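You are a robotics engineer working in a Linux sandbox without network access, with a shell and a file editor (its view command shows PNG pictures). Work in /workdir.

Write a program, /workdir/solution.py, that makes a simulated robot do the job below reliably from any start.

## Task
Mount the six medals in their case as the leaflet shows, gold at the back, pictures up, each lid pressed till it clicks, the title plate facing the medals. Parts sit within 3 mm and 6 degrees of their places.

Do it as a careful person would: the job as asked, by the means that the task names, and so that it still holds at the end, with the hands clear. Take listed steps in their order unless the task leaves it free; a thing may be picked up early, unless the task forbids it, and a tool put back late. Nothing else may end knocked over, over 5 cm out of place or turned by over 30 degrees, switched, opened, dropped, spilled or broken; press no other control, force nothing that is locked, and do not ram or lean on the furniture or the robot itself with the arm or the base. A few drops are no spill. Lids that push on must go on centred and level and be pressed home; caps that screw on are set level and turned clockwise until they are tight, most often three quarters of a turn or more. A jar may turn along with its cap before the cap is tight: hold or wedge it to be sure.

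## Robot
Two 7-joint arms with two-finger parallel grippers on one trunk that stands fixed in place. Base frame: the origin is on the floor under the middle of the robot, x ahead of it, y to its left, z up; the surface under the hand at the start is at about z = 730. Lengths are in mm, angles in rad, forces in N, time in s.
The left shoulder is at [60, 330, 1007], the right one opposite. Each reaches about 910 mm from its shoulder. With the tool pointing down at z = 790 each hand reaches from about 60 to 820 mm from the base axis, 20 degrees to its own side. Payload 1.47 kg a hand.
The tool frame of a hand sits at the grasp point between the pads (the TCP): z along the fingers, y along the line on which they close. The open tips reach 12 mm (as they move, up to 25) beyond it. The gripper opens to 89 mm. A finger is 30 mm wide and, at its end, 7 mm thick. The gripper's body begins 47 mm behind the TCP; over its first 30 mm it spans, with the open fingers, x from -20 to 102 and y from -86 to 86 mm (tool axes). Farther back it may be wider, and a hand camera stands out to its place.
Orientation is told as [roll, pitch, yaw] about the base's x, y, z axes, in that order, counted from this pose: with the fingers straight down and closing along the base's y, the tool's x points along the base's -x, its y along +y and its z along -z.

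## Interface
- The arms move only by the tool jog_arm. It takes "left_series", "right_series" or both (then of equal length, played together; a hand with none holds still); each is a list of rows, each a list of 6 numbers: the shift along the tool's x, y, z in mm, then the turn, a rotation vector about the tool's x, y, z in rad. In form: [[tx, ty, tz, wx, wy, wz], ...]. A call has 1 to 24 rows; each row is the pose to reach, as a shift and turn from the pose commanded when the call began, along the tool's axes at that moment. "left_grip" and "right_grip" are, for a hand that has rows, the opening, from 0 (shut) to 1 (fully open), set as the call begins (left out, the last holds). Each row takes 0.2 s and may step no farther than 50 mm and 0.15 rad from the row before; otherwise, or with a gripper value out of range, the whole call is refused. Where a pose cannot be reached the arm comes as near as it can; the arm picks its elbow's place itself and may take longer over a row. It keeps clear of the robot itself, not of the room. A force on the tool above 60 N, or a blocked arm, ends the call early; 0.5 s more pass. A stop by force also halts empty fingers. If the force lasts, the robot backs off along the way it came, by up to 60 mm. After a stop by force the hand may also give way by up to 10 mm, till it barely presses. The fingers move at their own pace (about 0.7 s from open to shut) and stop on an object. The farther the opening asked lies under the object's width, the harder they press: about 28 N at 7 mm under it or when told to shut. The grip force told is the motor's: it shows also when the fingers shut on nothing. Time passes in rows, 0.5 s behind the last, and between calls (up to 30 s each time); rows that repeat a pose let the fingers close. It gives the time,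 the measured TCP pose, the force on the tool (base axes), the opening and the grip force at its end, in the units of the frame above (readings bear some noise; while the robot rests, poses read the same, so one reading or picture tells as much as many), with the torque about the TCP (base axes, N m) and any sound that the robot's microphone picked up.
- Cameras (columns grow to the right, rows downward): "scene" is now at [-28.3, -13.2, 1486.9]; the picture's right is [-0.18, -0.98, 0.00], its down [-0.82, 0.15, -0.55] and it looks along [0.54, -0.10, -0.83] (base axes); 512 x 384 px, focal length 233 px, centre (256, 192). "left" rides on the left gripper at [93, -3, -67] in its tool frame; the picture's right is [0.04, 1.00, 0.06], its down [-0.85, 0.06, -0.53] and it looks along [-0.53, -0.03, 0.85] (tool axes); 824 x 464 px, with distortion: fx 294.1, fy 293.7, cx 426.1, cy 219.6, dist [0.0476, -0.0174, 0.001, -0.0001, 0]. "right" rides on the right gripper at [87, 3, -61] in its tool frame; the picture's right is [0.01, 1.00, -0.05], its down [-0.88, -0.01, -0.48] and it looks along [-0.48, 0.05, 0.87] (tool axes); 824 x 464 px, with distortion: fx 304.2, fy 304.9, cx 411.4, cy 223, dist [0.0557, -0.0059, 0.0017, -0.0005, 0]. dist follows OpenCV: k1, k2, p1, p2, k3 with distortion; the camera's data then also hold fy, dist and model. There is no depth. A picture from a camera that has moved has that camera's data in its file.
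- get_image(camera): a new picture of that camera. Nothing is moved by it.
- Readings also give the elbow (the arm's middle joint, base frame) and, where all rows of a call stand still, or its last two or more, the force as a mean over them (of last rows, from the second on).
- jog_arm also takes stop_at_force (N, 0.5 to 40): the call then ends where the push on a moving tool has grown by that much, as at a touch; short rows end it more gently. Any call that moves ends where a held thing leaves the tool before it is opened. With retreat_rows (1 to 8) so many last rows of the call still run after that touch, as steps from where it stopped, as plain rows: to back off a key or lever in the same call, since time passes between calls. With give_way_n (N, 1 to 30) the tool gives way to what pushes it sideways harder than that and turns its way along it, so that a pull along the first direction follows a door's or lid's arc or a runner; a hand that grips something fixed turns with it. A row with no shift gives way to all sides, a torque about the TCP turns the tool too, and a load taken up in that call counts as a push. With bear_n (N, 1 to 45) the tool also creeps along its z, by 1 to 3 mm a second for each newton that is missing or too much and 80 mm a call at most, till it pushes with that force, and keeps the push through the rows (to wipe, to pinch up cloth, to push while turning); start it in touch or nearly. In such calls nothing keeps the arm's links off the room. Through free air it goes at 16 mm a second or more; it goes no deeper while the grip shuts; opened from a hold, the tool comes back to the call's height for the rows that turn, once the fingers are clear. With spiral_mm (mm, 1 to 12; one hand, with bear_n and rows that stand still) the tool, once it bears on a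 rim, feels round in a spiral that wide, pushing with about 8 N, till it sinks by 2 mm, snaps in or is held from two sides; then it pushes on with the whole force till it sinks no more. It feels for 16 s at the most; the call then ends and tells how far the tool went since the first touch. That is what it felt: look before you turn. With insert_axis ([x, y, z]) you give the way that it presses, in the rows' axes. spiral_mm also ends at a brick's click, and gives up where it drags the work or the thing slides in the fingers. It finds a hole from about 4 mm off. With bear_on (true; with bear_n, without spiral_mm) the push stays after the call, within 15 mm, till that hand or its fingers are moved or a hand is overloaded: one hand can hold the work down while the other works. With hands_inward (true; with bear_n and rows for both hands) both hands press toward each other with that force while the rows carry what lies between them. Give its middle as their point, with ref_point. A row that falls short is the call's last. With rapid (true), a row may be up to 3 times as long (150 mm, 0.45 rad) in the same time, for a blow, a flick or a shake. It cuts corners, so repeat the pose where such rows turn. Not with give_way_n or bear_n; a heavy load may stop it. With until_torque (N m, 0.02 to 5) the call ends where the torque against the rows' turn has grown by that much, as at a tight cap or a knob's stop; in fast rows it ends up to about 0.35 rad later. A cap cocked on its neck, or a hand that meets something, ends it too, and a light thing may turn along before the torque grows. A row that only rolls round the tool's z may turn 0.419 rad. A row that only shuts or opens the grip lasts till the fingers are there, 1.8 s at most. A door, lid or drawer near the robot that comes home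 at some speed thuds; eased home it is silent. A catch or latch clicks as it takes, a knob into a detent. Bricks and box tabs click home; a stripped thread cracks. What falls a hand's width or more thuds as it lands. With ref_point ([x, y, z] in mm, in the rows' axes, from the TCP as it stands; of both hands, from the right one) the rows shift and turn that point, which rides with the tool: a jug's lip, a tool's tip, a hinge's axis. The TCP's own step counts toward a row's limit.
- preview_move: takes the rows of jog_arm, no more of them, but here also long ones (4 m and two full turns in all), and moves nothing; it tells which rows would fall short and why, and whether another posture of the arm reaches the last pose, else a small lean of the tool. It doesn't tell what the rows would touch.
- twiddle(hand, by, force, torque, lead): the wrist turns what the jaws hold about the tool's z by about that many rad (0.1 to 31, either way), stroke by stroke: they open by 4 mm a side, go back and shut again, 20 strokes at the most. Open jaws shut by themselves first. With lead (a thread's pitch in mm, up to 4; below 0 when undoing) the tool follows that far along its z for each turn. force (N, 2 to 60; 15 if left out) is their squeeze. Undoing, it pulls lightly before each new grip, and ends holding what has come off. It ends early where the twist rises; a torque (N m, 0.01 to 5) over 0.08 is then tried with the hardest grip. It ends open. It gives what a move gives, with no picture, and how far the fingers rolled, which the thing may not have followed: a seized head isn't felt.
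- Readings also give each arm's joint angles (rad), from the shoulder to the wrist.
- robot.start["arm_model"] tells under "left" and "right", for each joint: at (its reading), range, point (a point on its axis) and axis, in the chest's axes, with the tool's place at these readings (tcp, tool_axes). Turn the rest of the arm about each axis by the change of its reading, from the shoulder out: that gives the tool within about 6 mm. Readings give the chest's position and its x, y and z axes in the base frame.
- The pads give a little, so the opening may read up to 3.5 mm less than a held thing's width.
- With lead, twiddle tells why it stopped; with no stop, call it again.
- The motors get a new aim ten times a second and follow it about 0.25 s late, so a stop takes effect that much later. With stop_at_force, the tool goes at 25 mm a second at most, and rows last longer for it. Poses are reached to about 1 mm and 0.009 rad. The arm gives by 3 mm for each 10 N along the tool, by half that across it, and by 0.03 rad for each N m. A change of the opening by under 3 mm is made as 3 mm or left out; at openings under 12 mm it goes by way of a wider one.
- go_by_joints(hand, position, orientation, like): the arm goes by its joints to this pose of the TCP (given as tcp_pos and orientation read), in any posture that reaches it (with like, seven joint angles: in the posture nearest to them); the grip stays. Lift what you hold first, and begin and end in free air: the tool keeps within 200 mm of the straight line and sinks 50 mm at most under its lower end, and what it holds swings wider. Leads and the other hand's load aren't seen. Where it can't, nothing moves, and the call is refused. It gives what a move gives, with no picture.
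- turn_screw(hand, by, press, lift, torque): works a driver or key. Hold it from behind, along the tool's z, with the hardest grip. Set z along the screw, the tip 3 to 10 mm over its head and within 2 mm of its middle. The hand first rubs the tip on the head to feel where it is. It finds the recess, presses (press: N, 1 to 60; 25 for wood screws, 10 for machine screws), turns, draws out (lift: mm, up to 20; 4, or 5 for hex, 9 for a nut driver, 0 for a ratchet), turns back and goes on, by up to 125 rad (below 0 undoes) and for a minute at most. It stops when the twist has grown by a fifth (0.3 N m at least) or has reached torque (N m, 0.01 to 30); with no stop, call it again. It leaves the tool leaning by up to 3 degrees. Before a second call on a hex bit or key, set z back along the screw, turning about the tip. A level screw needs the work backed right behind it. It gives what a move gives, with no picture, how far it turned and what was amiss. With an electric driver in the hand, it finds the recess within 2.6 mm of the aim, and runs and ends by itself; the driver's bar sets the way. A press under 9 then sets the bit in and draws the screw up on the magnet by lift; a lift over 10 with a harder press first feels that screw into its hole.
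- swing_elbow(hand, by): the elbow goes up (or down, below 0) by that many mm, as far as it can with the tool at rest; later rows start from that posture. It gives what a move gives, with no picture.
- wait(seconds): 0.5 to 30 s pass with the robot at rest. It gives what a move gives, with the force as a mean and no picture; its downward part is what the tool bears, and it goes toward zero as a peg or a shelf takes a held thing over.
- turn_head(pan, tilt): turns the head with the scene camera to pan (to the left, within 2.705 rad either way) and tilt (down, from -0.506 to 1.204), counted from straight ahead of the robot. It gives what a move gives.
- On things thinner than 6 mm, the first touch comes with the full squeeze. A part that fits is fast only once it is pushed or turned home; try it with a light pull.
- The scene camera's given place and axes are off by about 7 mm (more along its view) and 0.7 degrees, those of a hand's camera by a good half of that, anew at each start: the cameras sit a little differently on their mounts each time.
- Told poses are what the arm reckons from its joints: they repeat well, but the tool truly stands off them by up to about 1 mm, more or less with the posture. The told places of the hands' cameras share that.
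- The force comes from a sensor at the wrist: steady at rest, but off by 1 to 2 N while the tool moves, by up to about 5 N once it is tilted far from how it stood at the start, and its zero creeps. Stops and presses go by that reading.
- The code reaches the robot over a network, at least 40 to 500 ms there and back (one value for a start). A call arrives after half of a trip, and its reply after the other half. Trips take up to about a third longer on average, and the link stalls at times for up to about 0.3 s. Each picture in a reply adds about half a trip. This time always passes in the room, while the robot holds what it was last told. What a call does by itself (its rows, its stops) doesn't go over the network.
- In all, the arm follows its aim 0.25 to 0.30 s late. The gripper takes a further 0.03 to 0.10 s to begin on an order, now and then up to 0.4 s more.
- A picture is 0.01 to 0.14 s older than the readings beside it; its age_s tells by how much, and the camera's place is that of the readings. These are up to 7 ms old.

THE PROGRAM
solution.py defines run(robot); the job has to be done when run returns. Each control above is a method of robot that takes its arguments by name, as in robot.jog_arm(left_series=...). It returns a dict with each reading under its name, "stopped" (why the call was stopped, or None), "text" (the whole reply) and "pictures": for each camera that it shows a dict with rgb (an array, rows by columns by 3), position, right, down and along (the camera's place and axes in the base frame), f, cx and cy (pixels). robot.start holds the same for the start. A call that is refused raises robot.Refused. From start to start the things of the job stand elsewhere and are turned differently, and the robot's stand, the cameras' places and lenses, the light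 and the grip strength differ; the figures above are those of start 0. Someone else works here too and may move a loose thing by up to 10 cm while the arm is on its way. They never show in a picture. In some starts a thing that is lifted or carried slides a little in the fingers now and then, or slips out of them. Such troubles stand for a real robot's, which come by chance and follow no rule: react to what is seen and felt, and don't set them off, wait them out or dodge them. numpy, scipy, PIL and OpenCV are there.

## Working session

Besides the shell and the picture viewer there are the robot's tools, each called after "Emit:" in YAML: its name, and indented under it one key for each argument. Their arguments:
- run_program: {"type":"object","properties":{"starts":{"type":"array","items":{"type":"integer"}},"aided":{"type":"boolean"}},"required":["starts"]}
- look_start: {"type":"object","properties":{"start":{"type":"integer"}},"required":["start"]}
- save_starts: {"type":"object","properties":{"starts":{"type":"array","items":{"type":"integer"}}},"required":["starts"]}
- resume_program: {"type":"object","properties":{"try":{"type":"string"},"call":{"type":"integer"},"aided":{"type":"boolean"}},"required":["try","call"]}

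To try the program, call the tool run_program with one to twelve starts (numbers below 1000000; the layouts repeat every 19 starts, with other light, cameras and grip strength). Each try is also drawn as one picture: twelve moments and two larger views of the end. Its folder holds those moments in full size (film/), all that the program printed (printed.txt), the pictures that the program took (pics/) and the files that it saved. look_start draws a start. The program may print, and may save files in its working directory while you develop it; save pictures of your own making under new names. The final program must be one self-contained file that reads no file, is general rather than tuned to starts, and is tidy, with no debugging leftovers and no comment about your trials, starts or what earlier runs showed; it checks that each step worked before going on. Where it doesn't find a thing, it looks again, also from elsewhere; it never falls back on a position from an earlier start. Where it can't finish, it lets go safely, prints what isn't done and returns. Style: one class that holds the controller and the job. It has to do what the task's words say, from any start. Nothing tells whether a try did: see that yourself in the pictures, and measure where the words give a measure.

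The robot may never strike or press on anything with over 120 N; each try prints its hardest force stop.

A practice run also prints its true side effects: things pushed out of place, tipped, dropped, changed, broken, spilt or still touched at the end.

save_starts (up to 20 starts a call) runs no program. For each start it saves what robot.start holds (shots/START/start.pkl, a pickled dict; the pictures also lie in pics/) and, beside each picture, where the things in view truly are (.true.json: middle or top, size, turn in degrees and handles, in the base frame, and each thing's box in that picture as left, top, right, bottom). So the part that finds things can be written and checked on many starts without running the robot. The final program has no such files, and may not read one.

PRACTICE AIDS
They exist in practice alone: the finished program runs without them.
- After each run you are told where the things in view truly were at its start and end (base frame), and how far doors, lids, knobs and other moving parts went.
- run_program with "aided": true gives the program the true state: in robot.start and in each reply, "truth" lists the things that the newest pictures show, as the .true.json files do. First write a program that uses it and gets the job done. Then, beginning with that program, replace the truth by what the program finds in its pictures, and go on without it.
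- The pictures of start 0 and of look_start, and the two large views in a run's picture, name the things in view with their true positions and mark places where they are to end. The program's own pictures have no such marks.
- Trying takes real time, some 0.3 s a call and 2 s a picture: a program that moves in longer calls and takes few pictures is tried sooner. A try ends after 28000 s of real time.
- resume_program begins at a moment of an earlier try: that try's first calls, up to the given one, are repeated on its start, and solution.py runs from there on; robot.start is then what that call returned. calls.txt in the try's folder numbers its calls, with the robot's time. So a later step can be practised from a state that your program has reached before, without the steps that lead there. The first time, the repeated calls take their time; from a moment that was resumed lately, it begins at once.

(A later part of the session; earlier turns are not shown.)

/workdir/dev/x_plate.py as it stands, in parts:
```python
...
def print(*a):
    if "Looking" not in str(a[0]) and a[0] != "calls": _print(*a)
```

```bash
cd /workdir/dev && awk '$1>=805 && $1<=960' ../runs/018_start237/log.txt | grep -v " disc \|option\|TRUE [^t]" | cut -c1-180 | head -70; echo ======; awk '$1>=655 && $1<=790' ../runs/018_start223/log.txt | grep -v " disc \|option\|TRUE [^t]" | cut -c1-180 | head -70
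```

```text
 805    plate edge 0.98 8.32
 805 plate [621.31 167.35 763.74 0.000 0.000 3.254] [622.69 162.29 763.34 0.000 0.000 3.254]
 809    lettering [15.01 1.13]
 811    plate edge 0.97 2.47
 811 pick plate left [621.14 176.06 789.28 1.683 0.900 0.000] [771.14 -14.61 817.72 1.686 0.900 0.000] 0.00 [0.74 -2.71 -5.40 0.000 0.000 0.000]
 812 INJECT slide 10.53 2.88
 814   gripped 4.10 26.20 [-0.20 -0.20 -0.30] [-1.25 8.12 6.88 -0.003 0.031 -0.006]
 815       TRUE title plate [623.0, 163.0, 783.0] -83.00 0
 816       TRUE title plate [768.0, -33.0, 812.0] -84.00 2
 817   case [-0.77 -0.37 0.37 0.001 0.000 -0.000 -0.001] 0.86
 818       TRUE title plate [769.0, -34.0, 798.0] -84.00 2
 819   felt plate [-0.04 -0.36 -2.16 -0.003 -0.003 -0.004]
 820       TRUE title plate [772.0, -34.0, 804.0] -83.00 2
 821   case [-0.17 0.21 -0.03 0.000 0.000 0.000 -0.001] 0.88
 821    plate end 0.01
 821   held plate [0.00 0.00 0.00]
 822       TRUE title plate [773.0, -33.0, 798.0] -83.00 2
 823       TRUE title plate [773.0, -33.0, 794.0] -83.00 1
 823   landed plate [0.10 -0.14 0.09 0.007 -0.005 0.010] [-0.30 -0.90 0.30] [-0.07, -0.03, 0.06]
 825   case [0.22 -0.13 -0.07 -0.000 0.000 0.000 -0.002] 0.88
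 825    plate end 0.01
 825   held plate [0.00 0.00 0.00]
 827   landed plate [-0.34 0.22 0.04 -0.004 -0.004 -0.004] [-0.50 -0.30 0.70] [-0.08, -0.06, 0.09]
 829   case [-0.10 -0.15 0.01 0.001 0.000 0.000 -0.002] 0.89
 829    plate end 0.01
 829   held plate [0.00 0.00 0.00]
 831   landed plate [-0.32 0.02 0.05 -0.003 -0.003 -0.003] [-0.20 -0.20 0.40] [-0.1, -0.02, 0.04]
 833   case [0.18 0.26 0.03 -0.000 0.000 0.000 -0.002] 0.87
 833    plate end 0.01
 833   held plate [0.00 0.00 0.00]
 835   landed plate [0.17 -0.05 0.38 -0.004 -0.005 -0.004] [-0.30 -0.10 0.80] [-0.11, -0.03, 0.04]
 837   case [-0.29 0.15 -0.09 -0.000 0.000 0.000 -0.002] 0.89
 837    plate end 0.01
 837   held plate [0.00 0.00 0.00]
 839   landed plate [-0.54 0.39 0.09 -0.004 -0.005 -0.004] [-0.80 -0.40 0.70] [-0.15, -0.07, 0.11]
 841   case [-0.13 -0.29 0.06 -0.000 0.000 0.001 -0.002] 0.89
 841    plate end 0.01
 841   held plate [0.00 0.00 0.00]
 843   landed plate [-0.52 -0.11 0.34 -0.004 -0.005 -0.004] [-0.60 -0.50 0.70] [-0.12, -0.08, 0.12]
 845   case [0.08 0.11 0.02 0.001 0.000 0.000 -0.001] 0.88
 845    plate end 0.01
 845   held plate [0.00 0.00 0.00]
 847       TRUE title plate [773.0, -36.0, 794.0] -83.00 1
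 847   landed plate [-0.41 -0.16 0.77 -0.003 -0.010 -0.002] [-0.40 -0.50 0.50] [-0.04, -0.05, 0.1]
 849   case [-0.07 -0.09 -0.04 -0.001 0.000 0.000 -0.002] 0.88
 849    plate end 0.02
 849   held plate [0.00 0.00 0.00]
 851   landed plate [0.31 0.38 0.12 -0.002 -0.001 -0.000] [-0.70 -0.80 0.80] [-0.07, -0.07, 0.11]
 853   case [0.23 0.04 0.27 0.000 0.000 0.000 -0.002] 0.88
 853    plate end 0.00
 853   held plate [0.00 0.00 0.00]
 855   landed plate [-0.84 -0.55 0.59 0.001 -0.007 -0.000] [-0.40 -0.40 0.40] [-0.06, -0.04, 0.08]
 857   case [0.05 -0.02 -0.21 -0.000 0.000 0.000 -0.002] 0.91
 857    plate end 0.01
 857   held plate [0.00 0.00 0.00]
 859   landed plate [-0.24 -0.10 0.28 0.001 -0.005 0.003] [-0.60 -0.40 0.70] [-0.11, -0.04, 0.07]
 861   case [0.02 0.17 0.05 0.000 0.000 0.000 -0.002] 0.88
 861    plate end 0.01
 861   held plate [0.00 0.00 0.00]
 863   landed plate [0.16 -0.79 0.53 -0.008 -0.002 -0.011] [-0.20 -0.40 0.60] [-0.04, -0.01, 0.04]
 865   case [0.07 -0.20 -0.09 -0.001 0.000 0.001 -0.002] 0.89
 865    plate end 0.01
 865   held plate [0.00 0.00 0.00]
 867   landed plate [-0.67 -0.45 0.45 0.002 -0.005 0.003] [0.00 -0.60 1.00] [-0.04, -0.02, 0.05]
 869   case [-0.21 0.27 0.02 0.000 0.000 0.000 -0.002] 0.90
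 869    plate end 0.00
 869   held plate [0.00 0.00 0.00]
 871   landed plate [-0.45 0.26 0.56 -0.006 -0.005 -0.009] [-0.40 -0.90 0.40] [-0.02, -0.05, 0.09]
 872       TRUE title plate [772.0, -31.0, 804.0] -83.00 1
 873   case [-0.05 -0.07 0.07 0.000 0.000 0.000 -0.002] 0.88
======
 656   parked right [-2.026, 0.876, 2.285, 2.229, -0.623, 1.574, -2.065]
 668 inspect lid 0 [682.95 136.97 759.56] -> {kind=lid size=0 radius=26.72 centre=[679.85 138.26 764.43] slant=[-0.44 -0.05] turn=0.00 score=0.88 tone=-0.70 yellow=-0.11}
 673 pick left [677.84 152.37 777.83 1.710 0.361 0.000] pitch -0.08 yaw 0.12 cost 2.53 0.64 [632.97 169.37 771.57] shift [-0.10 0.01 -0.01] 0.76
 677   gripped -0.25 21.10 [0.50 -0.30 -0.50] [0.02 -0.35 -0.55]
 682   set down [-0.31 0.49 1.67 0.001 0.004 0.001]
 694 inspect lid 0 [625.76 169.02 757.49] -> {kind=lid size=0 radius=26.72 centre=[625.42 169.12 753.48] slant=[-0.00 -0.00] turn=0.00 score=0.91 tone=-0.86 yellow=-0.15}
 697 pick left [625.42 169.12 772.04 0.693 0.000 0.000] pitch -0.00 yaw 0.12 cost 0.17 0.00 (gold 0) shift [-0.16 0.04 0.00] 0.91
 699   felt 0.02 0.00 -0.10 1183.00 [-0.307, 0.798, 0.707, 1.696, -0.641, 0.89, -1.782]
 701   gripped -0.25 24.90 [0.50 -0.30 0.20] [-0.33 -0.38 0.17]
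 704   held [-0.20 0.03 -0.05] [0.01 0.00 -0.12] 0.92
 704   case [-0.31 1.22 0.19 -0.000 0.000 0.001 -0.000] 0.79
 706   landed lid (gold 0) [-0.50 0.02 3.06] tips -3.20 [-0.10 -0.50 0.30]
 709   seated? lid (gold 0) [1.09 0.18 -0.53] [-0.00 -0.01 -0.12] 0.91
 712   lid top 0.17 0.00 False
 713   pressed 12 -0.44 [-1.50 0.80 11.50] False
 714   pressed 20 -0.83 [-1.30 0.10 19.30] False
 715       <jog_arm> ['heard: snap']
 715   pressed 29 -1.93 [0.10 -0.20 28.10] True
 718   seated? gold (gold 0) [1.84 0.52 -2.46] [0.01 0.00 0.00] 0.73
 718 INJECT turn
 718 NOT UPRIGHT
 725   seated? gold (gold 0) [0.43 -0.16 -1.00] [0.03 0.00 0.15] 0.78
 725 NOT UPRIGHT
 732   seated? gold (gold 0) [1.75 -0.54 -1.79] [0.01 -0.02 -0.00] 0.77
 734    plate edge 0.99 10.54
 734 plate [511.51 -28.99 767.10 0.000 0.000 0.279] [511.46 -28.16 766.49 0.000 0.000 0.274]
 738    lettering [11.30 0.66]
 740    plate edge 0.90 7.81
 740 pick plate left [514.91 -40.42 793.40 1.845 -0.300 0.000] [741.31 23.95 821.52 4.821 -0.300 0.031] 0.03 [0.09 -0.29 0.35 0.000 0.000 0.000]
 741 INJECT slide 7.05 -0.80
 743   gripped 4.00 26.20 [-0.40 0.20 -0.10] [0.10 -1.99 7.06 -0.001 -0.009 -0.003]
 744       TRUE title plate [512.0, -29.0, 785.0] 106.00 0
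 745       TRUE title plate [609.0, -17.0, 808.0] -83.00 3
 746       TRUE title plate [739.0, 9.0, 807.0] -83.00 3
 747   case [-0.15 -0.73 -0.06 -0.001 0.000 0.002 0.000] 0.87
 748       TRUE title plate [741.0, 8.0, 797.0] -83.00 3
 748   felt plate [-1.53 0.51 -11.29 0.001 0.008 -0.002]
 749       TRUE title plate [744.0, 9.0, 807.0] -83.00 3
 749 TROUBLE the title plate had slid in the fingers 
 751       TRUE title plate [595.0, 201.0, 788.0] -83.00 3
 752       TRUE title plate [595.0, 201.0, 779.0] -83.00 3
 753       TRUE title plate [596.0, 201.0, 769.0] -84.00 3
 753   set down [0.94 0.31 11.10 -0.002 -0.003 -0.002]
 757       TRUE title plate [595.0, 200.0, 773.0] -83.00 0
 760       TRUE title plate [593.0, 200.0, 767.0] -83.00 8
 761       TRUE title plate [576.0, 198.0, 752.0] -83.00 90
 763   parked left [-2.025, 0.873, 2.281, 2.224, -0.62, 1.578, -2.07]
 765   case [0.90 0.33 0.02 0.001 0.000 -0.001 0.001] 0.72
 769    plate edge 0.33 2.00
 769 plate [594.66 202.38 767.06 0.000 0.000 3.260] None
 775    plate search [(np.float32(0.43918642), array([560.766, 184.077, 749.643]), np.float64(0.0)), (np.float32(0.31901094), array([520.266, -25.923, 749.643]), np.float64(0.13962
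 777    plate edge 0.43 2.11
 777 plate [560.77 184.08 767.03 0.000 0.000 0.000] None
 779    plate edge 0.64 1.12
 779 plate [520.27 -25.92 767.03 0.000 0.000 0.140] [528.69 -14.68 764.89 0.000 0.000 0.120]
 783    lettering [4.27 1.01]
 786    plate edge 0.68 1.54
 786 pick plate left [529.02 -17.35 792.60 4.832 0.450 0.000] [744.56 13.78 822.31 1.690 0.450 0.000] 0.00 [2.75 -12.55 -5.95 0.000 0.000 0.010]
 786 TROUBLE the title plate was no longer where it had been 
```

```bash
cd /workdir/dev && awk '$1>=900 && $1<=925' ../runs/018_start237/log.txt | grep -v " disc \|option\|TRUE [^t]" | cut -c1-180 | head -40; echo ======; sed -n 748,763p ../runs/018_start223/calls.txt | cut -c1-260; echo; sed -n 905,920p ../runs/018_start237/calls.txt | cut -c1-260; ls ../runs/018_start223
```

```text
 901   case [-0.33 -0.13 0.07 0.001 0.000 0.000 -0.001] 0.86
 901    plate end 0.01
 901   held plate [0.00 0.00 0.00]
 902       TRUE title plate [772.0, -36.0, 798.0] -83.00 1
 903   landed plate [-1.04 0.75 1.24 -0.001 -0.009 -0.002] [-0.50 -0.20 0.80] [-0.11, -0.05, 0.07]
 904 TROUBLE the title plate did not go into its slot 
 906       TRUE title plate [621.0, 161.0, 796.0] -83.00 1
 907       TRUE title plate [621.0, 162.0, 786.0] -83.00 1
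 909   set down [-0.31 -0.49 1.89 0.001 0.000 0.005]
 916       TRUE title plate [625.0, 162.0, 765.0] -83.00 8
 917       TRUE title plate [641.0, 164.0, 749.0] -83.00 90
 919   parked left [-2.026, 0.867, 2.281, 2.222, -0.616, 1.574, -2.07]
 921   case [0.86 0.27 -0.46 -0.002 0.000 0.002 0.001] 0.75
 925    plate edge 0.32 1.98
 925 plate [621.31 167.35 763.82 0.000 0.000 3.257] None
======
748 1550.2 s jog_arm
749 1552.1 s jog_arm
750 1552.4 s get_image
751 1555.7 s jog_arm
752 1557.1 s jog_arm
753 1559.1 s jog_arm
754 1560.9 s jog_arm
755 1564.6 s jog_arm
756 1566.5 s jog_arm
757 1568.0 s jog_arm
758 1569.6 s jog_arm
759 1572.3 s jog_arm
760 1574.3 s jog_arm
761 1576.3 s jog_arm
762 1578.5 s jog_arm
763 1584.0 s go_by_joints

905 1680.9 s get_image
906 1683.9 s jog_arm
907 1685.0 s jog_arm
908 1687.2 s jog_arm
909 1689.3 s jog_arm
910 1691.0 s jog_arm
911 1692.6 s jog_arm
912 1694.3 s jog_arm
913 1695.7 s jog_arm
914 1697.0 s jog_arm
915 1699.1 s jog_arm
916 1700.9 s jog_arm
917 1702.8 s jog_arm
918 1706.2 s jog_arm
919 1709.7 s go_by_joints
920 1713.4 s jog_arm
calls.txt
film
film.png
kept.pkl
log.txt
pics
printed.txt
solution.py
```

```bash
cd /workdir/dev && sed -n 1,330p p1_vision.py
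```

```text
"""Mounts six medals in their case: capsules, gold, silver, lids, title plate.

Lengths are in mm and angles in rad. The set's measures are given for scale 1;
the scale itself, all heights and the cameras' errors are measured in each run.
"""
from contextlib import suppress
from itertools import product
from types import SimpleNamespace

import cv2
import numpy as np
from scipy.ndimage import gaussian_filter1d, maximum_filter
from scipy.optimize import least_squares
from scipy.spatial.transform import Rotation

# The robot.
SIDE = {"left": 1, "right": -1}
FINGERS_DOWN = np.diag([-1.0, 1.0, -1.0])
UP = np.array([0.0, 0.0, 1.0])
FULL_OPENING = 88.8
FINGER_HALF_WIDTH = 15.5
SHOULDER = np.array([60.0, 330.0, 1007.0])
TOOL_LENGTH = 247.0
WRIST_OFFSET = 76.0
ARM_REACH = 638.0
WRIST_RANGE = (0.3, 5.6)
ELBOW_UP = [-1.93, 0.88, 2.18, 2.22, -0.68, 1.54, -2.34]

# Each the elbow's rise, the target's place from the case's middle, its distance, and the hand's yaw and pitch.
CALIBRATION_VIEWS = ((0, -90, 150, 300, 0.0, 0.25), (-120, -70, 100, 260, 0.4, 0.0), (0, -25, 20, 195, 1.2, 0.25),
                     (120, -25, 20, 195, 2.3, 0.2), (0, -25, 20, 195, 1.6, 0.0), (0, -25, 20, 195, 0.8, 0.0),
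                     (0, -60, -70, 240, 0.0, 0.1), (0, -25, 20, 195, 0.0, -0.3))

# The case. Its frame lies in the middle of its top, x toward the slot.
CASE_HALF = np.array([90.0, 120.0])
CASE_HEIGHT = 17.3
HOLE_DEPTH = 4.8
HOLE_X = {"gold": 25.15, "silver": -48.35}
HOLE_Y = (75.4, -3.93, -77.44)
HOLE_RADIUS = (27.21, 23.37, 19.54)
SLOT = np.array([76.43, 0.0, 10.45])
BLOCK_HALF_LENGTH = 55.5

# The mat on which the set is laid out, measured from the case's place on it.
MAT_OUTLINE = np.array([[-188.0, -424.0], [139.0, 424.0]])
MAT_THICKNESS = 12.0
PEDESTALS = [(-118.0, side * y) for side in (1, -1) for y in (193.0, 275.0, 357.0)]
PEDESTAL_HEIGHT = 8.6
RAILS = [(-145.5, y) for y in (-28.0, -14.0, 0.0, 14.0, 28.0)]

# The parts; sizes are counted from large to small.
SIZES = ("large", "medium", "small")
METALS = ("gold", "silver")
CAPSULE_RADIUS = (26.9, 23.05, 19.2)
MEDAL_RADIUS = (21.15, 17.3, 13.45)
HEIGHT = {"capsule": 12.5, "lid": 7.8, "gold": 3.85, "silver": 3.85}
SHOULDER_HEIGHT = 7.7
SEAT_HEIGHT = {"capsule": 0.0, "lid": 9.0, "gold": 6.6, "silver": 6.6}
PARTS_BELOW = {"capsule": 0, "lid": 2, "gold": 1, "silver": 1}
PLATE_HALF = np.array([2.0, 48.5, 17.5])
PLATE_SEAT_HEIGHT = 18.2
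TITLE_HEIGHT = 6.2
HOLES = tuple(product(METALS, range(3)))

# How far a held part stands out below the finger tips.
PROTRUSION = {"capsule": 2.4, "lid": 0.0, "gold": -2.6, "silver": -2.6, "plate": 16.0}

# The medals' pictures, upright: lighthouse, harbour and mountains.
TONES = "#*+-:."
PICTURES = """\
           :-:--:                        ::::::                        ::::::
        **-:::-::---                  ::::::::::::                  ::::::::::::
      ..::::::::::::--              ....::::::::::::              ...::--:.:::::::
     :....:::::::::::--            ......::::::::::::            .....:::...:::::::
    -::*++*-::::::::::::          ::::::::::::::::::::          :::::::::...::::::::
   --::----::::::::::::::        ::::::::::::::::::::::        :::::::::.....::::::::
  ::--::..::::::::::::::::      ::::::::::::::::::::::::      :-::::::::......::::::::
  ::::::..::::::::::::::-:      ::::::::::::::::::::::::      :::::::::--:..-:::::::::
 :::::::..:::::::::::---:::    :::::::::::::::::::::::::.    :::::::::-++-.:++-::::::::
 :::::::..::::::::------:::    :::*-:-:::::-::::::::::::.    ::::::::-++++--+++-:::::::
 :::::::..:::::::::----::::    +++#*-*-:-:+#-::::::::::..    ::::::::-++++++++++-::::::
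:::::::----:::::::::::::::::  -**+++*#*+#+**+:::::::::::::  :::--:::-+++++++++++-:::::::
:::::::+##*:::::::::::::::::  -.:-++-++*#*+++-------------  :::++-::+++++++++++++-::---:
:::::::*##*:::::::::::::::::  :::-*++*++*++*+----------+--  ::-+++--++++++++++++++:-++-:
:::::::*##*:::::::::::::::::  :+:-*++#++#++#+-+---------:-  :-++++++++++++++++++++-++++-
:::::::-+++:::::::::::::::::  -+--*++*++*++*+++-++++---::-  :-++++++++++++++++++++++++++
:-*+:::....:::::::::::::-:::  ++++++++++++++++-:++++++-:.+  -+++++++++++++++++++++++++++
 ###*--...:-++++++++++++--+    +++++++-++++++-:.-+++++::.    ++++++++++++++++++++++++++
 ::::++...:+******+*****-:+    +--+++++++++++::.:+++++-+-    ++++++++++++++++++++++++++
 .-:.++....+***++++****+***    ++++++++++++++::.:+++++*##    ++++++++++++++++++++++++++
  #+.**....+****+*********      ++++++++++++-:-..-++++++      ++++++++++++++++++++++++
  #+-**----*#*************      ********#*++-:-..:++++++      ++++++++++++++++++++**++
   #*###########*********        #**###*#*++::-..:+++++        +++*++++++++++**++***+
    ####*#######**++****          ++**++**+***#*+++-++          ++#*+++++*+++#*++*#*
     **##########++++++            +**++*++*#####*+++            +#*++++**+--#+--##
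      ##*########***+*              *+++*+++*+**++++              #+---:+*:::#-.-#
        **########**                  ++*+++++++++                  .:+:+#:.:#+.
           ######                        ++++++                        :+#-.:
"""


# ---------------------------------------------------------------- geometry

def apart(a, b):
    """The level distance between points."""
    return np.linalg.norm(np.asarray(a)[..., :2] - np.asarray(b)[..., :2], axis=-1)


def unit(v):
    return v / np.maximum(np.linalg.norm(v, axis=-1, keepdims=True), 1e-9)


def wrapped(angle):
    return (angle + np.pi) % (2 * np.pi) - np.pi


def turned(vector):
    return cv2.Rodrigues(np.array(vector, float))[0]


def about_z(angle):
    return turned([0.0, 0.0, angle])


def tool_axes(yaw, pitch=0.0, roll=0.0):
    return about_z(yaw) @ turned([0.0, pitch, 0.0]) @ turned([roll, 0.0, 0.0]) @ FINGERS_DOWN


def tool_angles(axes):
    return Rotation.from_matrix(axes @ FINGERS_DOWN).as_euler("xyz")[::-1]


def tip_length(opening):
    """How far the finger tips reach beyond the TCP; they swing on links."""
    return np.sqrt(55.0 ** 2 - (opening / 2 - 9.2) ** 2) - 29.7


def axes_of(pose):
    """A pose is x, y, z, yaw, pitch and roll."""
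    return tool_axes(*pose[3:])


def shifted(pose, shift):
    return np.r_[pose[:3] + shift, pose[3:]]


def lifted(pose, height):
    return shifted(pose, height * UP)


def from_tool(pose, points):
    return pose[:3] + points @ axes_of(pose).T


def pose_for(point, offset, *angles):
    """The pose that brings `offset`, given in the tool's frame, to `point`."""
    return np.r_[point - tool_axes(*angles) @ offset, angles, 0.0, 0.0][:6]


def path_through(poses, step):
    """The poses with as many between them as a row's limits ask."""
    path = poses[:1]
    for pose in poses[1:]:
        change = pose - path[-1]
        count = max(np.linalg.norm(change[:3]) / step, abs(change[3:]).sum() / 0.14)
        path += list(np.linspace(path[-1], pose, int(np.ceil(count - 1e-6)) + 1)[1:])
    return path


def tip_height(pose, opening):
    """The height of the fingers' lowest corner."""
    return pose[2] - tip_length(opening) * np.cos(pose[4]) - FINGER_HALF_WIDTH * abs(np.sin(pose[4]))


def hold_point(opening, pitch, protrusion):
    """Where a level part's underside lies in a hand that leans by `pitch`."""
    along = np.clip(-200 * pitch, -9.0, 9.0)
    corner = (FINGER_HALF_WIDTH - abs(along)) * abs(np.sin(pitch))
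    drop = protrusion if protrusion < 0 else protrusion + corner
    return np.array([along, 0.0, tip_length(opening)]) - drop * UP @ tool_axes(0.0, pitch)


def bearing(hand, point):
    return np.arctan2(point[1] - hand.shoulder[1], point[0] - hand.shoulder[0])


def wrist_turn(hand, pose):
    """How far the last joint stands from the end of its travel."""
    return hand.side * (pose[3] - bearing(hand, pose))


def unwound(hand, pose):
    """The same pose with the yaw that the last joint can get to."""
    turns = np.floor((wrist_turn(hand, pose) + 0.4) / (2 * np.pi))
    return pose - [0, 0, 0, hand.side * 2 * np.pi * turns, 0, 0]


def overreach(hand, pose):
    """By how much the wrist would lie too far from the shoulder."""
    along = axes_of(pose)[:, 2]
    to_shoulder = hand.shoulder - pose[:3] + TOOL_LENGTH * along
    axial = to_shoulder @ along
    return np.hypot(np.linalg.norm(to_shoulder - axial * along) - WRIST_OFFSET, axial) - ARM_REACH


def reaches(hand, pose):
    return (WRIST_RANGE[0] <= wrist_turn(hand, pose) <= WRIST_RANGE[1]
            and max(overreach(hand, pose), overreach(hand, lifted(pose, 40))) <= 0)


def drawn_in(hand, pose):
    """The pose, moved toward the shoulder till it is in reach."""
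    inward = unit((hand.shoulder - pose[:3]) * [1, 1, 0])
    for _ in range(4):
        pose = shifted(pose, inward * max(overreach(hand, pose), 0))
    return pose


def leaning(hand, point, opening, yaw):
    """A pose with the finger tips at a point, leaning no more than the reach asks."""
    poses = [pose_for(point, hold_point(opening, pitch, 0.0), yaw, pitch) for pitch in np.arange(0.0, -0.46, -0.04)]
    return unwound(hand, min(poses, key=lambda pose: max(overreach(hand, pose), -2)))


def joint_twists(arm, angles):
    """How each of the five middle joints moves the hand: rows of its axis and that axis's moment."""
    origin, axes, twists = SHOULDER[2] * UP, np.eye(3), []
    for point, axis, turn in zip(arm["point"], np.array(arm["axis"]), np.subtract(angles, arm["at"])):
        centre = origin + axes @ point
        twists.append(np.r_[axes @ axis, np.cross(centre, axes @ axis)])
        axes = axes @ turned(axis * turn)
        origin = centre - axes @ point
    return np.array(twists[1:6])


def displaced(twist, point, axes):
    return point + np.cross(twist[:3], point) + twist[3:], turned(twist[:3]) @ axes


def drift_of(pose, twist):
    """By how much a small twist changes a pose."""
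    point, axes = displaced(twist, pose[:3], axes_of(pose))
    return np.r_[point - pose[:3], wrapped(tool_angles(axes) - pose[3:])]


def box(low, high):
    return np.array(list(product(*zip(low, high))), float)


def ring(count):
    """Radial and tangential unit vectors round the z axis."""
    a = (np.arange(count) + 0.5) * 2 * np.pi / count
    return np.c_[np.cos(a), np.sin(a), 0 * a], np.c_[-np.sin(a), np.cos(a), 0 * a]


def rectangle(half, spacing):
    """Points, tangents and outward normals along a level rectangle."""
    rows = []
    for out in np.array([[1.0, 0, 0], [0, 1.0, 0], [-1.0, 0, 0], [0, -1.0, 0]]):
        along = np.cross(UP, out)
        depth, length = abs(out[:2]) @ half, abs(along[:2]) @ half
        for t in np.linspace(1.5 - length, length - 1.5, max(3, int(2 * length / spacing))):
            rows.append((out * depth + along * t, along, out))
    return tuple(np.array(rows).transpose(1, 0, 2))


# ----------------------------------------------------------------- cameras

def make_view(picture):
    u, _, vt = np.linalg.svd([picture["right"], picture["down"], picture["along"]])
    rgb = np.asarray(picture["rgb"], np.float32)
    return SimpleNamespace(
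        rgb=rgb, eye=np.array(picture["position"], float), axes=u @ vt,
        focal=np.array([picture["f"], picture.get("fy", picture["f"])]),
        centre=np.array([picture["cx"], picture["cy"]]),
        dist=np.array(picture.get("dist", np.zeros(5)), float),
        free=np.pad(np.ones(np.subtract(rgb.shape[:2], 8), np.uint8), 4), layers={})


def corrected(view, error):
    """The true view, from the camera's shift and turn on its mount and the joints' offsets."""
    eye, axes = displaced(error[6:] @ view.twists, view.eye + error[:3] @ view.axes, view.axes.T @ turned(error[3:6]))
    return SimpleNamespace(**{**vars(view), "eye": eye, "axes": axes.T})


def project(view, points):
    q = (points - view.eye) @ view.axes.T
    x, y = (q[..., i] / np.maximum(q[..., 2], 1.0) for i in (0, 1))
    k1, k2, p1, p2, k3 = view.dist
    r = x * x + y * y
    near = np.minimum(r, 3.6)
    gain, fade = 1 + near * (k1 + near * (k2 + near * k3)), near / np.maximum(r, 1e-9)
    bent = [x * gain + fade * (2 * p1 * x * y + p2 * (r + 2 * x * x)),
            y * gain + fade * (2 * p2 * x * y + p1 * (r + 2 * y * y))]
    return np.stack(bent, -1) * view.focal + view.centre


def sample(image, pixels, how=cv2.INTER_LINEAR):
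    grid = np.clip(pixels, -100, 2000).astype(np.float32)
    if grid.ndim == 2:
        return sample(image, grid[None], how)[0]
    return cv2.remap(image, grid, None, how, borderMode=cv2.BORDER_REPLICATE)


def in_sight(view, points):
    return sample(view.free, project(view, points), cv2.INTER_NEAREST) > 0


def without(view, *solids):
    """The view with all that these convex solids cover masked out."""
    free = view.free.copy()
    for corners in solids:
        hull = cv2.convexHull(np.round(project(view, corners)).astype(np.int32))
        cv2.fillConvexPoly(free, hull, 0)
        cv2.polylines(free, [hull], True, 0, 5)
    return SimpleNamespace(**{**vars(view), "free": free})


def finger_solids(opening):
    """Boxes round the pads, their backs and their links, in the tool's frame."""
    y, tip = opening / 2, tip_length(opening)
    links = np.r_[box((-17, y + 1, tip - 45), (17, y + 22, tip - 38)),
                  box((-17, 8, -50), (17, 75, -49))]
    finger = [box((-16, y, tip - 45), (16, y + 7.5, tip)),
              box((-10, y, tip - 45), (10, y + 15, tip - 1)), links]
    return [corners * [1, side, 1] for corners in finger for side in (1, -1)]


def plane_grid(origin, rows, columns, half, step):
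    """Points of a plane as a picture: `rows` points up in it, `columns` to its left."""
```

```bash
cd /workdir/dev && grep -n -A7 "INJECT turn" ../runs/018_start237/log.txt | grep -v "option\|TRUE" | grep -B1 -A3 "silver 2" | cut -c1-160; for r in 218 237 203 220 223 236; do echo $r; awk '/pressed/{p=1} /inspect/{p=0} p&&/seated\? (gold|silver)/' ../runs/018_start$r/log.txt | awk '{print}' | python3 -c "
import sys,re
import numpy as np
for l in sys.stdin:
    v=[float(x) for x in re.findall(r'-?\d+\.\d+',l)]
    if v[6]<0.62 or np.linalg.norm(v[:3])>3.0 or np.hypot(v[3],v[4])>0.06: print(l.rstrip())
"; done
```

```text
1863- 467 NOT UPRIGHT
1864- 474   seated? silver (silver 2) [1.18 -0.77 -0.41] [0.00 0.10 0.29] 0.66
1865- 475       <swing_elbow> ['left hand out of reach, approached as far as the arm can: row 1']
--
1887: 501 INJECT turn
218
 459   seated? gold (gold 2) [0.80 -0.38 -0.81] [-0.04 -0.05 0.04] 0.69
 466   seated? gold (gold 2) [2.08 -0.02 -2.17] [0.01 -0.05 0.40] 0.73
 660   seated? silver (silver 2) [-2.90 0.96 -0.61] [0.02 0.06 0.52] 0.75
 667   seated? silver (silver 2) [-1.36 1.28 -1.30] [0.06 0.04 -0.01] 0.82
237
 467   seated? silver (silver 2) [1.52 0.09 -1.23] [-0.01 0.10 0.01] 0.66
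 474   seated? silver (silver 2) [1.18 -0.77 -0.41] [0.00 0.10 0.29] 0.66
203
 424   seated? gold (gold 2) [-0.77 -0.41 -0.01] [0.04 0.09 -0.05] 0.74
 596   seated? silver (silver 2) [1.76 0.36 -1.73] [0.03 0.06 -0.02] 0.70
 610   seated? silver (silver 2) [2.22 -0.33 -1.94] [0.05 0.04 -0.01] 0.81
220
223
 487   seated? silver (silver 0) [1.89 0.91 -2.80] [0.01 -0.03 0.10] 0.82
 523   seated? gold (gold 2) [0.82 -0.66 -0.48] [0.01 0.03 0.03] 0.50
 718   seated? gold (gold 0) [1.84 0.52 -2.46] [0.01 0.00 0.00] 0.73
236
 561   seated? silver (silver 2) [-0.96 -0.34 0.78] [0.01 0.06 0.35] 0.77
 568   seated? silver (silver 2) [0.64 -0.98 -0.76] [0.05 0.04 0.00] 0.77
```

```bash
cd /workdir/dev && sed -n 330,767p p1_vision.py
```

```text
    """Points of a plane as a picture: `rows` points up in it, `columns` to its left."""
    a, b = (np.arange(int(h / step), -int(h / step) - 1, -1) * step for h in half)
    return origin + a[:, None, None] * rows + b[None, :, None] * columns


def level_grid(origin, half, step, yaw=0.0):
    axes = about_z(yaw)
    return plane_grid(origin, axes[:, 0], axes[:, 1], half, step)


def peaks_of(image, size, least):
    """The rows and columns of an image's peaks, the highest first."""
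    peaks = np.argwhere((image == maximum_filter(image, size)) & (image > least))
    return sorted(map(tuple, peaks), key=lambda at: -image[at])


def layer(view, name):
    """A picture in which things of this kind stand out as bright."""
    if name not in view.layers:
        r, g, b = cv2.split(view.rgb)
        recipes = {
            "case": lambda: 100 * np.log((b + 12) / (np.maximum(r, g) + 12)),
            "mat": lambda: 100 * np.log((g + 12) / (0.6 * r + 0.4 * b + 12)),
            "capsule": lambda: 90 * np.log(np.minimum(np.minimum(r, 1.3 * g), 1.7 * b) + 30),
            "lid": lambda: -60 * np.log(np.maximum(np.maximum(r, g), b) + 25),
            "plate": lambda: 100 * np.log((r + 6) / (0.5 * (g + b) + 6)),
            "brass": lambda: np.log((r + 10) / (b + 30) ** 0.3),
            "light": lambda: np.log((r + g) / 2 + 8)}
        view.layers[name] = recipes[name]()
    return view.layers[name]


# ------------------------------------------------------- fitting to edges

def find_edges(view, name, points, tangents, outward, reach):
    """Looks for edges within `reach` pixels of a model's points.

    With a layer's name it takes those where the layer falls off outward,
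    without one any change of colour.
    """
    pixels = project(view, points)
    along = unit(project(view, points + 0.1 * tangents) - pixels)
    normal = np.c_[along[:, 1], -along[:, 0]]
    normal[((project(view, points + 0.1 * outward) - pixels) * normal).sum(1) < 0] *= -1
    steps = np.arange(-reach - 2.5, reach + 2.6, 0.5)
    lines = pixels[:, None] + steps[:, None] * normal[:, None]
    image = layer(view, name) if name else view.rgb
    profile = sum(sample(image, lines + k * along[:, None], cv2.INTER_CUBIC) for k in (-1, 0, 1))
    slope = gaussian_filter1d(profile, 1.3 + reach / 10, axis=1, order=1) * 2 / 3
    slope = -slope if name else np.linalg.norm(slope, axis=2)
    peaks = (slope >= np.roll(slope, 1, 1)) & (slope > np.roll(slope, -1, 1)) & (abs(steps) <= reach)
    best = (peaks * slope * np.exp(-0.5 * (steps / reach) ** 2)).argmax(1).clip(1, len(steps) - 2)
    rows = np.arange(len(points))
    a, b, c = (slope[rows, best + k] for k in (-1, 0, 1))
    offset = steps[best] + np.clip(0.25 * (a - c) / np.minimum(a - 2 * b + c, -1e-6), -0.5, 0.5)
    found = pixels + offset[:, None] * normal
    free = sample(view.free, pixels, cv2.INTER_NEAREST) > 0
    return SimpleNamespace(pixels=found, normal=normal, offset=offset, free=free,
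                           good=free & peaks[rows, best] & (b > 1.8))


def edge_errors(view, points, edges):
    good = edges.good
    return ((project(view, points[good]) - edges.pixels[good]) * edges.normal[good]).sum(1)


def fit(model, views, start, spread, stages):
    """Fits model(values, view) -> points, tangents, outward, visible to the views.

    `spread` tells how far each value may stray from `start` (0 holds it) and
    `stages` lists the layers and search widths. The result's `score` is the
    share of the visible outline that lies on an edge.
    """
    start, spread = np.array(start, float), np.array(spread, float)
    values, loose = start.copy(), np.flatnonzero(spread)

    def observe(name, reach):
        found = []
        for view in views:
            *outline, visible = model(values, view)
            edges = find_edges(view, name, *outline, reach)
            edges.good &= visible
            edges.free &= visible
            found.append(edges)
        return found

    def errors(at):
        return np.concatenate([edge_errors(v, model(at, v)[0], e) for v, e in zip(views, seen)])

    for name, reach in stages:
        seen = observe(name, reach)
        base = errors(values)
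        nudges = np.diag(spread * 1e-3)[loose]
        slopes = np.array([errors(values + nudge) - base for nudge in nudges]).T * 1e3
        strayed, step = (values - start)[loose] / spread[loose], np.zeros(len(loose))
        for width in reach * np.array([1.0, 0.6, 0.4, 0.25, 0.25]):
            weighted = slopes.T / (1 + ((base + slopes @ step) / width) ** 2) ** 2
            step = -np.linalg.solve(weighted @ slopes + np.eye(len(loose)), weighted @ base + strayed)
        values[loose] += step * spread[loose]
    seen = observe(stages[-1][0], 2.5)
    hits = sum(np.exp(-0.5 * (e.offset[e.good] / 0.8) ** 2).sum() for e in seen)
    count = sum(e.free.sum() for e in seen)
    return SimpleNamespace(values=values, score=hits / max(count, 12), edges=seen)


# ---------------------------------------------------------------- the case

def case_frame(values):
    """Origin and scaled axes from x, y, z, yaw, scale and two slants."""
    return values[:3], turned([*values[5:7], 0.0]) @ about_z(values[3]) * values[4]


def on_case(values, x, y, z=0.0):
    origin, axes = case_frame(values)
    return origin + axes @ [x, y, z]


def hole_centre(case, hole, height=0.0):
    return on_case(case, HOLE_X[hole[0]], HOLE_Y[hole[1]], height)


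def outside(values, low, high, points):
    """How far points lie outside a rectangle that is given in the case's frame."""
    local = ((points - values[:3]) @ about_z(values[3]))[..., :2]
    return np.maximum(local - np.multiply(high, values[4]), np.multiply(low, values[4]) - local).max(-1)


def case_model(filled, with_walls):
    """The edges of the case's blue top; `filled` names holes that hold a capsule."""
    radial, tangent = ring(48)
    pieces = [(*rectangle(CASE_HALF, 4.0), "border")]
    for metal, size in HOLES:
        rim = [HOLE_X[metal], HOLE_Y[size], 0.0] + HOLE_RADIUS[size] * radial
        pieces.append((rim, tangent, -radial, "filled" if (metal, size) in filled else "empty"))
    points, tangents, outward = (np.vstack([piece[i] for piece in pieces]) for i in range(3))
    role = np.concatenate([[piece[3]] * len(piece[0]) for piece in pieces])
    border, empty = role == "border", role == "empty"
    behind_block = (points[:, 0] > SLOT[0]) & (abs(points[:, 1]) < BLOCK_HALF_LENGTH + 12)

    def model(values, view):
        origin, axes = case_frame(values)
        placed, out = points @ axes.T + origin, outward @ axes.T
        facing = (unit(view.eye - placed) * out).sum(1)
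        placed[(border | with_walls) & (facing > 0)] -= HOLE_DEPTH * axes[:, 2]
        return placed, tangents @ axes.T, out, (border | empty | (facing < -0.3)) & ~behind_block
    return model


def fit_case(view, start, spread, filled=(), reaches=(8, 4)):
    """Fits first to where the blue ends, then to the holes' sharper rims."""
    rough = fit(case_model(filled, True), [view], start, spread, [("case", reach) for reach in reaches])
    return fit(case_model(filled, False), [view], rough.values, spread, [(None, 2), (None, 1.5)])


def hand_eye(views, sightings, touch=None):
    """The arm's and its camera's errors, and the case's pose and scale, that make all sightings agree.

    `touch` is a view that was taken with the finger tips on the case's top.
    """
    marks = box((-60, -80, 0), (60, 80, 0))[::2]

    def marks_of(case):
        origin, axes = case_frame(case)
        return origin + marks @ axes.T

    def misfit(values):
        error, case = values[:11], np.r_[values[11:], 0.0, 0.0]
        rows = [error / np.repeat([30, 0.1, 0.02], [3, 3, 5]), [2 * (case[4] - 1)]]
        if touch:
            rows.append([2 * (touch.tips + drift_of(touch.pose, error[6:] @ touch.twists)[2] - case[2])])
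        for view, seen in zip(views, sightings):
            true = corrected(view, error)
            rays = (marks_of(seen) - view.eye) @ view.axes.T @ true.axes
            rows.append((true.eye + rays * case[4] / seen[4] - marks_of(case)).ravel())
        return np.concatenate(rows)

    best = least_squares(misfit, np.r_[np.zeros(11), sightings[-1][:5]], x_scale="jac", loss="soft_l1", f_scale=0.3)
    return best.x[:11], np.r_[best.x[11:], 0.0, 0.0], best.fun.std()


def search_case(view, near, half, scales):
    """Finds the blue top with its six holes on the level plane through `near`."""
    step = 2.5
    grid = level_grid(np.array(near, float), half, step)
    valid = in_sight(view, grid)
    blue = sample(layer(view, "case"), project(view, grid))
    if valid.sum() < 3000:
        return None
    low, high = np.percentile(blue[valid], 25), np.sort(blue[valid])[-1500]
    evidence = (np.clip((blue - low) / max(high - low, 10.0) * 4 - 2.2, -1, 1) * valid).astype(np.float32)
    patch = level_grid(np.zeros(3), (150, 165), step)
    best = (0.3, None)
    for scale, yaw in product(scales, np.arange(-0.5, 0.51, 0.04)):
        local = (patch @ about_z(yaw))[..., :2] / scale
        beyond = (abs(local) - CASE_HALF).max(-1)
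        shape = np.where(beyond < 0, 1.0, -1.0) * (beyond < 15)
        for metal, size in HOLES:
            shape[np.linalg.norm(local - [HOLE_X[metal], HOLE_Y[size]], axis=-1) < HOLE_RADIUS[size]] = -1
        match = cv2.filter2D(evidence, -1, shape.astype(np.float32), borderType=cv2.BORDER_CONSTANT)
        score = match.max() / abs(shape).sum()
        if score > best[0]:
            best = (score, np.r_[grid[np.unravel_index(match.argmax(), match.shape)], yaw, scale, 0, 0])
    return best[1]


# ------------------------------------------------------------- round parts

def radius_of(kind, size):
    return (MEDAL_RADIUS if kind in METALS else CAPSULE_RADIUS)[size]


def part_axes(values):
    """A part's axes from its x, y, z, two slants and turn."""
    return turned([*values[3:5], 0.0]) @ about_z(values[5])


def disc_model(kind, size, scale, floor):
    """The outline and the inner rim of a capsule or a lid, as far as they lie over `floor`."""
    r, h = CAPSULE_RADIUS[size], HEIGHT[kind]
    if kind == "capsule":
        profile = [(0, 0), (r - 0.9, 0), (r, 1.5), (r, SHOULDER_HEIGHT), (r - 3.25, h), (r - 4.65, h), (r - 4.65, 8)]
        polarity, always = [1, 1, 1, 1, -1], [0, 0, 1, 0, 0]
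    else:
        profile = [(0, 0), (r - 0.05, 0), (r - 0.05, h - 0.4), (r - 0.5, h), (r - 4.85, h), (r - 4.85, h - 0.6), (r, h - 0.6)]
        polarity, always = [1, 1, 1, -1, -1], [0] * 5
    profile = (np.array(profile) - [0, h / 2]) * scale
    faces = unit(np.diff(profile, axis=0)[:, ::-1] * [1, -1])
    radial, tangent = ring(64)
    points, before, after = (np.vstack([a * radial + b * UP for a, b in rows])
                             for rows in (profile[1:-1], faces[:-1], faces[1:]))
    tangents, outward = np.tile(tangent, (5, 1)), np.vstack([sign * radial for sign in polarity])

    def model(values, view):
        axes = part_axes(values)
        to_eye = (view.eye - values[:3]) @ axes - points
        first, second = (to_eye * before).sum(1) > 0, (to_eye * after).sum(1) > 0
        visible = (first != second) | (second & (np.repeat(always, 64) > 0))
        placed = points @ axes.T + values[:3]
        return placed, tangents @ axes.T, outward @ axes.T, visible & (placed[:, 2] > floor)
    return model


def find_discs(view, origin, half, scale):
    """Lists the round things on the level plane through `origin`."""
    grid = level_grid(origin, half, 1.0)
    pixels = project(view, grid)
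    valid = cv2.erode(sample(view.free, pixels, cv2.INTER_NEAREST), np.ones((3, 3))) > 0
    valid &= unit(view.eye - grid)[..., 2] > 0.5
    colour = np.log(cv2.GaussianBlur(sample(view.rgb, pixels), (0, 0), 0.8) + 15)
    across, down = (cv2.Sobel(colour, -1, *order, scale=1 / 8) for order in ((1, 0), (0, 1)))
    energy = (across ** 2 + down ** 2).sum(-1) + 0.035 ** 2
    double = [((across ** 2 - down ** 2).sum(-1) / energy * valid).astype(np.float32),
              (2 * (across * down).sum(-1) / energy * valid).astype(np.float32)]
    radii = np.arange(11.0, 30.0) * scale
    row, column = np.mgrid[-33:34, -33:34]
    angle, rounds = 2 * np.arctan2(row, column), []
    for radius in radii:
        band = np.exp(-0.5 * ((np.hypot(row, column) - radius) / 0.7) ** 2)
        rounds.append(sum(cv2.filter2D(part, -1, band * wave(angle) / band.sum())
                          for part, wave in zip(double, (np.cos, np.sin))))
    rounds = np.array(rounds)
    best = rounds.max(0)
    discs = []
    for i, j in peaks_of(best * valid, 15, 0.5):
        around = rounds[:, max(i - 2, 0):i + 3, max(j - 2, 0):j + 3].max((1, 2))
        radius = radii[around > 0.8 * best[i, j]].max()
        if all(np.linalg.norm(grid[i, j] - d.centre) > 0.8 * max(radius, d.radius) for d in discs):
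            discs.append(SimpleNamespace(centre=grid[i, j].copy(), radius=radius, score=best[i, j], view=view))
    return discs


def fit_medal(views, size, scale, start, spread):
    """Fits a medal's x, y, z, two slants and turn to the picture on its face.

    The result's `score` is the correlation with that picture.
    """
    rows = [line.ljust(90)[30 * size:30 * size + 28] for line in PICTURES.splitlines()]
    tones = np.array([[TONES.find(sign) for sign in row] for row in rows])
    x, y = (13.5 - np.argwhere(tones >= 0).T) * 1.6 / 28
    shading = np.linalg.qr(np.array([x ** i * y ** j for i in range(4) for j in range(4 - i)]).T)[0]
    face = (np.c_[x, y, 0 * x] * MEDAL_RADIUS[size] + UP * HEIGHT["gold"] / 2) * scale

    def detail(values):
        return unit(values - values @ shading @ shading.T)

    def seen(view, points):
        return detail(sample(layer(view, "light"), project(view, points)))

    def misfit(at):
        points = face @ part_axes(at).T + at[:3]
        return np.concatenate([seen(view, points) - picture for view in views]) * 20

    picture = detail(tones[tones >= 0])
    start, spread = np.r_[start[:5], 0.0], np.r_[spread, 1.0]
    turns = np.radians(np.arange(-180, 180, 5))
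    faces = np.array([face @ part_axes([*start[:5], turn]).T for turn in turns]) + start[:3]
    shifts = level_grid(np.zeros(3), (3, 3), 1).reshape(-1, 3) * MEDAL_RADIUS[size] * 0.07
    scores = np.array([seen(views[0], faces + shift) @ picture for shift in shifts])
    shift, turn = np.unravel_index(scores.argmax(), scores.shape)
    start[5] = turns[turn]
    values = start + np.r_[shifts[shift], 0, 0, 0]
    ray = np.r_[unit(views[0].eye - values[:3]), 0, 0, 0]
    values = min((values + ray * depth for depth in np.linspace(-2.5, 2.5, 31) * spread[2]),
                 key=lambda at: np.linalg.norm(misfit(at)))
    nudges = np.diag([0.15, 0.15, 0.15, 0.02, 0.02, 0.02])
    for _ in range(10):
        slopes = np.array([(misfit(values + n) - misfit(values - n)) / (2 * n.sum()) for n in nudges])
        values = values - np.linalg.solve(slopes @ slopes.T + np.diag(spread ** -2),
                                          slopes @ misfit(values) + (values - start) / spread ** 2)
    return SimpleNamespace(values=values, score=1 - (misfit(values) ** 2).sum() / (800 * len(views)))


def fit_part(views, kind, size, scale, start, spread, reaches=(8, 4), floor=0.0):
    if kind in METALS:
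        return fit_medal(views, size, scale, start, spread)
    stages = [(kind, reach) for reach in (*reaches, 2)] + [(None, 1.5)]
    return fit(disc_model(kind, size, scale, floor), views, [*start[:5], 0], [*spread, 0], stages)


def colour_at(view, centre, radius):
    """The logarithm of a circle's colour, set against the mat's to take out the light."""
    green = layer(view, "mat")[::6, ::6]
    mat = view.rgb[::6, ::6][green >= np.percentile(green, 92)]
    circle = sample(view.rgb, project(view, centre + radius * ring(40)[0]))
    return np.log((np.median(circle, axis=0) + 4) / (np.median(mat, axis=0) + 4))


def identify(views, disc, scale):
    """Tells which part a round thing is and how it lies, or None."""
    _, green, blue = colour_at(views[0], disc.centre, 0.6 * disc.radius)
    kinds = ("capsule", "lid", "gold" if green - blue > 0.17 else "silver")
    options, depth = [], 8.0 if len(views) > 1 else 2.0
    for slant in (np.zeros(2), *(0.35 * ring(6)[0][:, :2])):
        for kind, size in product(kinds, range(3)):
            radius = radius_of(kind, size) * scale
            if not -4 <= disc.radius - radius <= (8.5 if kind in METALS else 6):
                continue
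            start = [*disc.centre, *slant]
            if kind not in METALS:
                start = fit_part(views, kind, size, scale, start, [8, 8, depth, 0.02, 0.02], (16, 10, 6)).values
            found = fit_part(views, kind, size, scale, start, [8, 8, depth, 0.3, 0.3], (6, 4, 3))
            tone = colour_at(views[0], found.values[:3] + HEIGHT[kind] / 2 * UP, radius - 3.3)[1]
            log("   option", kind, size, found.values, found.score, tone, green - blue)  #dbg
            pale = tone > (-0.3 if found.score > 0.72 else 0.15)
            if {"capsule": pale, "lid": tone < -0.3}.get(kind, found.score > 0.5):
                options.append(SimpleNamespace(kind=kind, size=size, radius=radius, centre=found.values[:3],
                                               slant=found.values[3:5], turn=found.values[5], score=found.score))
                options[-1].tone, options[-1].yellow = tone, green - blue  #dbg
        if any(part.score > 0.72 for part in options):
            break
    return max(options, key=lambda part: part.score + 0.3 * (part.kind in METALS and part.score > 0.62), default=None)


def bare_spots(view, ground, half, room):
    """Points of the mat that have so much bare mat all round them."""
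    grid = level_grid(ground, half, 3.0)
    valid = in_sight(view, grid)
    green = sample(cv2.GaussianBlur(layer(view, "mat"), (0, 0), 1.5), project(view, grid))
    bare = valid & (green > np.percentile(green[valid], 75) - 18)
    return grid[::4, ::4][cv2.distanceTransform(np.pad(bare, 1).astype(np.uint8), cv2.DIST_L2, 5)[1:-1:4, 1:-1:4] > room / 3]


# --------------------------------------------------------- the title plate

def fit_plate(view, rough, scale):
    """Measures the standing plate on its top edge, seen from over one end; the edge's length tells its height."""
    half = PLATE_HALF * scale
    options = []
    for turn in rough[5] + np.arange(-0.12, 0.12, 0.005):
        across, along, _ = about_z(turn).T
        patch = plane_grid(rough[:3] + half[2] * UP, along * 10, across, (4.4, 12), 0.2)
        slope = np.tanh(25 * gaussian_filter1d(sample(layer(view, "brass"), project(view, patch)), 2, order=1))
        ridge = (slope[:, :-20] - slope[:, 20:]).mean(0) / 2
        options.append((ridge.max(), turn, patch[len(patch) // 2, 10 + ridge.argmax()], across, along))
    contrast, turn, middle, across, along = max(options, key=lambda option: option[0])
    line = plane_grid(middle, along * np.sign((view.eye - middle) @ along), across, (66, 1), 0.2)
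    colour = sample(view.rgb, project(view, line)).mean(1)
    change = gaussian_filter1d(colour, 3, axis=0, order=1) / gaussian_filter1d(colour + 30, 15, axis=0)
    near, far = np.indices((len(line), len(line)))
    ends = change[near, 0] * np.linalg.norm(change, axis=1)[far] * (abs((far - near) * 0.1 / half[1] - 1) < 0.05)
    near, far = line[list(np.unravel_index(ends.argmax(), ends.shape))].mean(1)
    log("   plate edge", contrast, np.sqrt(ends.max()) * 100)  #dbg
    if contrast < 0.62 or ends.max() < 0.01 ** 2:
        return None
    top = view.eye + ((near + far) / 2 - view.eye) * 2 * half[1] / apart(near, far)
    return np.r_[top - half[2] * UP, 0.0, 0.0, turn]


def search_plate(views, ground, board):
    """Lists the likeliest places, on the mat near `ground`, of a brass sheet that stands on its edge."""
    grid, scale = level_grid(ground, (150, 200), 1.5), board[4]
    on_mat = outside(board, *MAT_OUTLINE, grid) < -3

    def brass(height):
        points = grid + height * scale * UP
        seen = np.array([in_sight(view, points) for view in views])
        colour = np.array([sample(layer(view, "plate"), project(view, points)) for view in views])
        plain = np.array([np.percentile(c[s], 25) if s.any() else 0 for c, s in zip(colour, seen)])
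        votes = np.clip((colour - plain[:, None, None] - 25) / 30, 0, 1)
        return np.where(seen, votes, 1).min(0) * (seen.sum(0) > 1)

    evidence = (brass(18) + brass(24) + brass(30)) / 3 - brass(46) / 2
    patch, turns, matches = level_grid(np.zeros(3), (63, 63), 1.5), np.radians(np.arange(-90, 90, 2)), []
    for turn in turns:
        x, y, _ = (patch @ about_z(turn) / scale).transpose(2, 0, 1)
        strips = [(abs(x - at) < PLATE_HALF[0]) & (abs(y) < PLATE_HALF[1]) for at in (0, 9, -9)]
        middle, *sides = (cv2.filter2D(evidence, -1, strip / strip.sum()) for strip in strips)
        matches.append((middle - np.maximum(*sides).clip(0)) * on_mat)
    best, which = np.max(matches, axis=0), np.argmax(matches, axis=0)
    log("   plate search", [(best[at], grid[at], turns[which[at]]) for at in peaks_of(best, 21, 0.15)[:3]])  #dbg
    return [np.r_[grid[at] + PLATE_HALF[2] * scale * UP, 0.0, 0.0, turns[which[at]]]
            for at in peaks_of(best, 21, 0.28)[:3]]


def lettering(view, values, scale):
    """How much fine detail the plate's face shows at the height of the title."""
    axes = part_axes(values) * scale
    side = np.sign((view.eye - values[:3]) @ axes[:, 0])
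    band = plane_grid(values[:3] + axes @ [side * PLATE_HALF[0], 0.0, TITLE_HEIGHT], axes[:, 2], axes[:, 1], (2.5, 38), 0.5)
    light = sample(layer(view, "light"), project(view, band))
    return np.percentile(abs(gaussian_filter1d(light, 1.2) - gaussian_filter1d(light, 8)), 70)


def plate_offset(view, centre, axes, scale):
    """How far the outermost corner of a held plate, at the end that its y points to, lies from where it should."""
    end = centre + axes[:, 1] * PLATE_HALF[1] * scale
    corner = end - axes[:, 2] * PLATE_HALF[2] * scale * np.sign((view.eye - end) @ axes[:, 1] - 18)
    patch = plane_grid(corner, axes[:, 1], axes[:, 0], (3.5, 3.0), 0.1)
    light = np.exp(sample(layer(view, "light"), project(view, patch)))
    rise = cv2.blur(gaussian_filter1d(light / light.max(), 4, axis=0, order=1), (39, 1))[:, 20:-20]
    log("   plate end", rise.max() * 10)  #dbg
    return (patch[:, 20:-20][np.unravel_index(rise.argmax(), rise.shape)] - corner) * (rise.max() > 0.008)


def plate_pose(hand, held, foot, turn, lean=0.0):
    """The pose that sets the held plate's foot on a point, its top leaning toward its lettered side."""
    axes = about_z(turn) @ turned([0.0, lean, 0.0]) @ held.axes.T
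    return unwound(hand, pose_for(foot, held.centre - held.axes[:, 2] * held.height / 2, *tool_angles(axes)))
```

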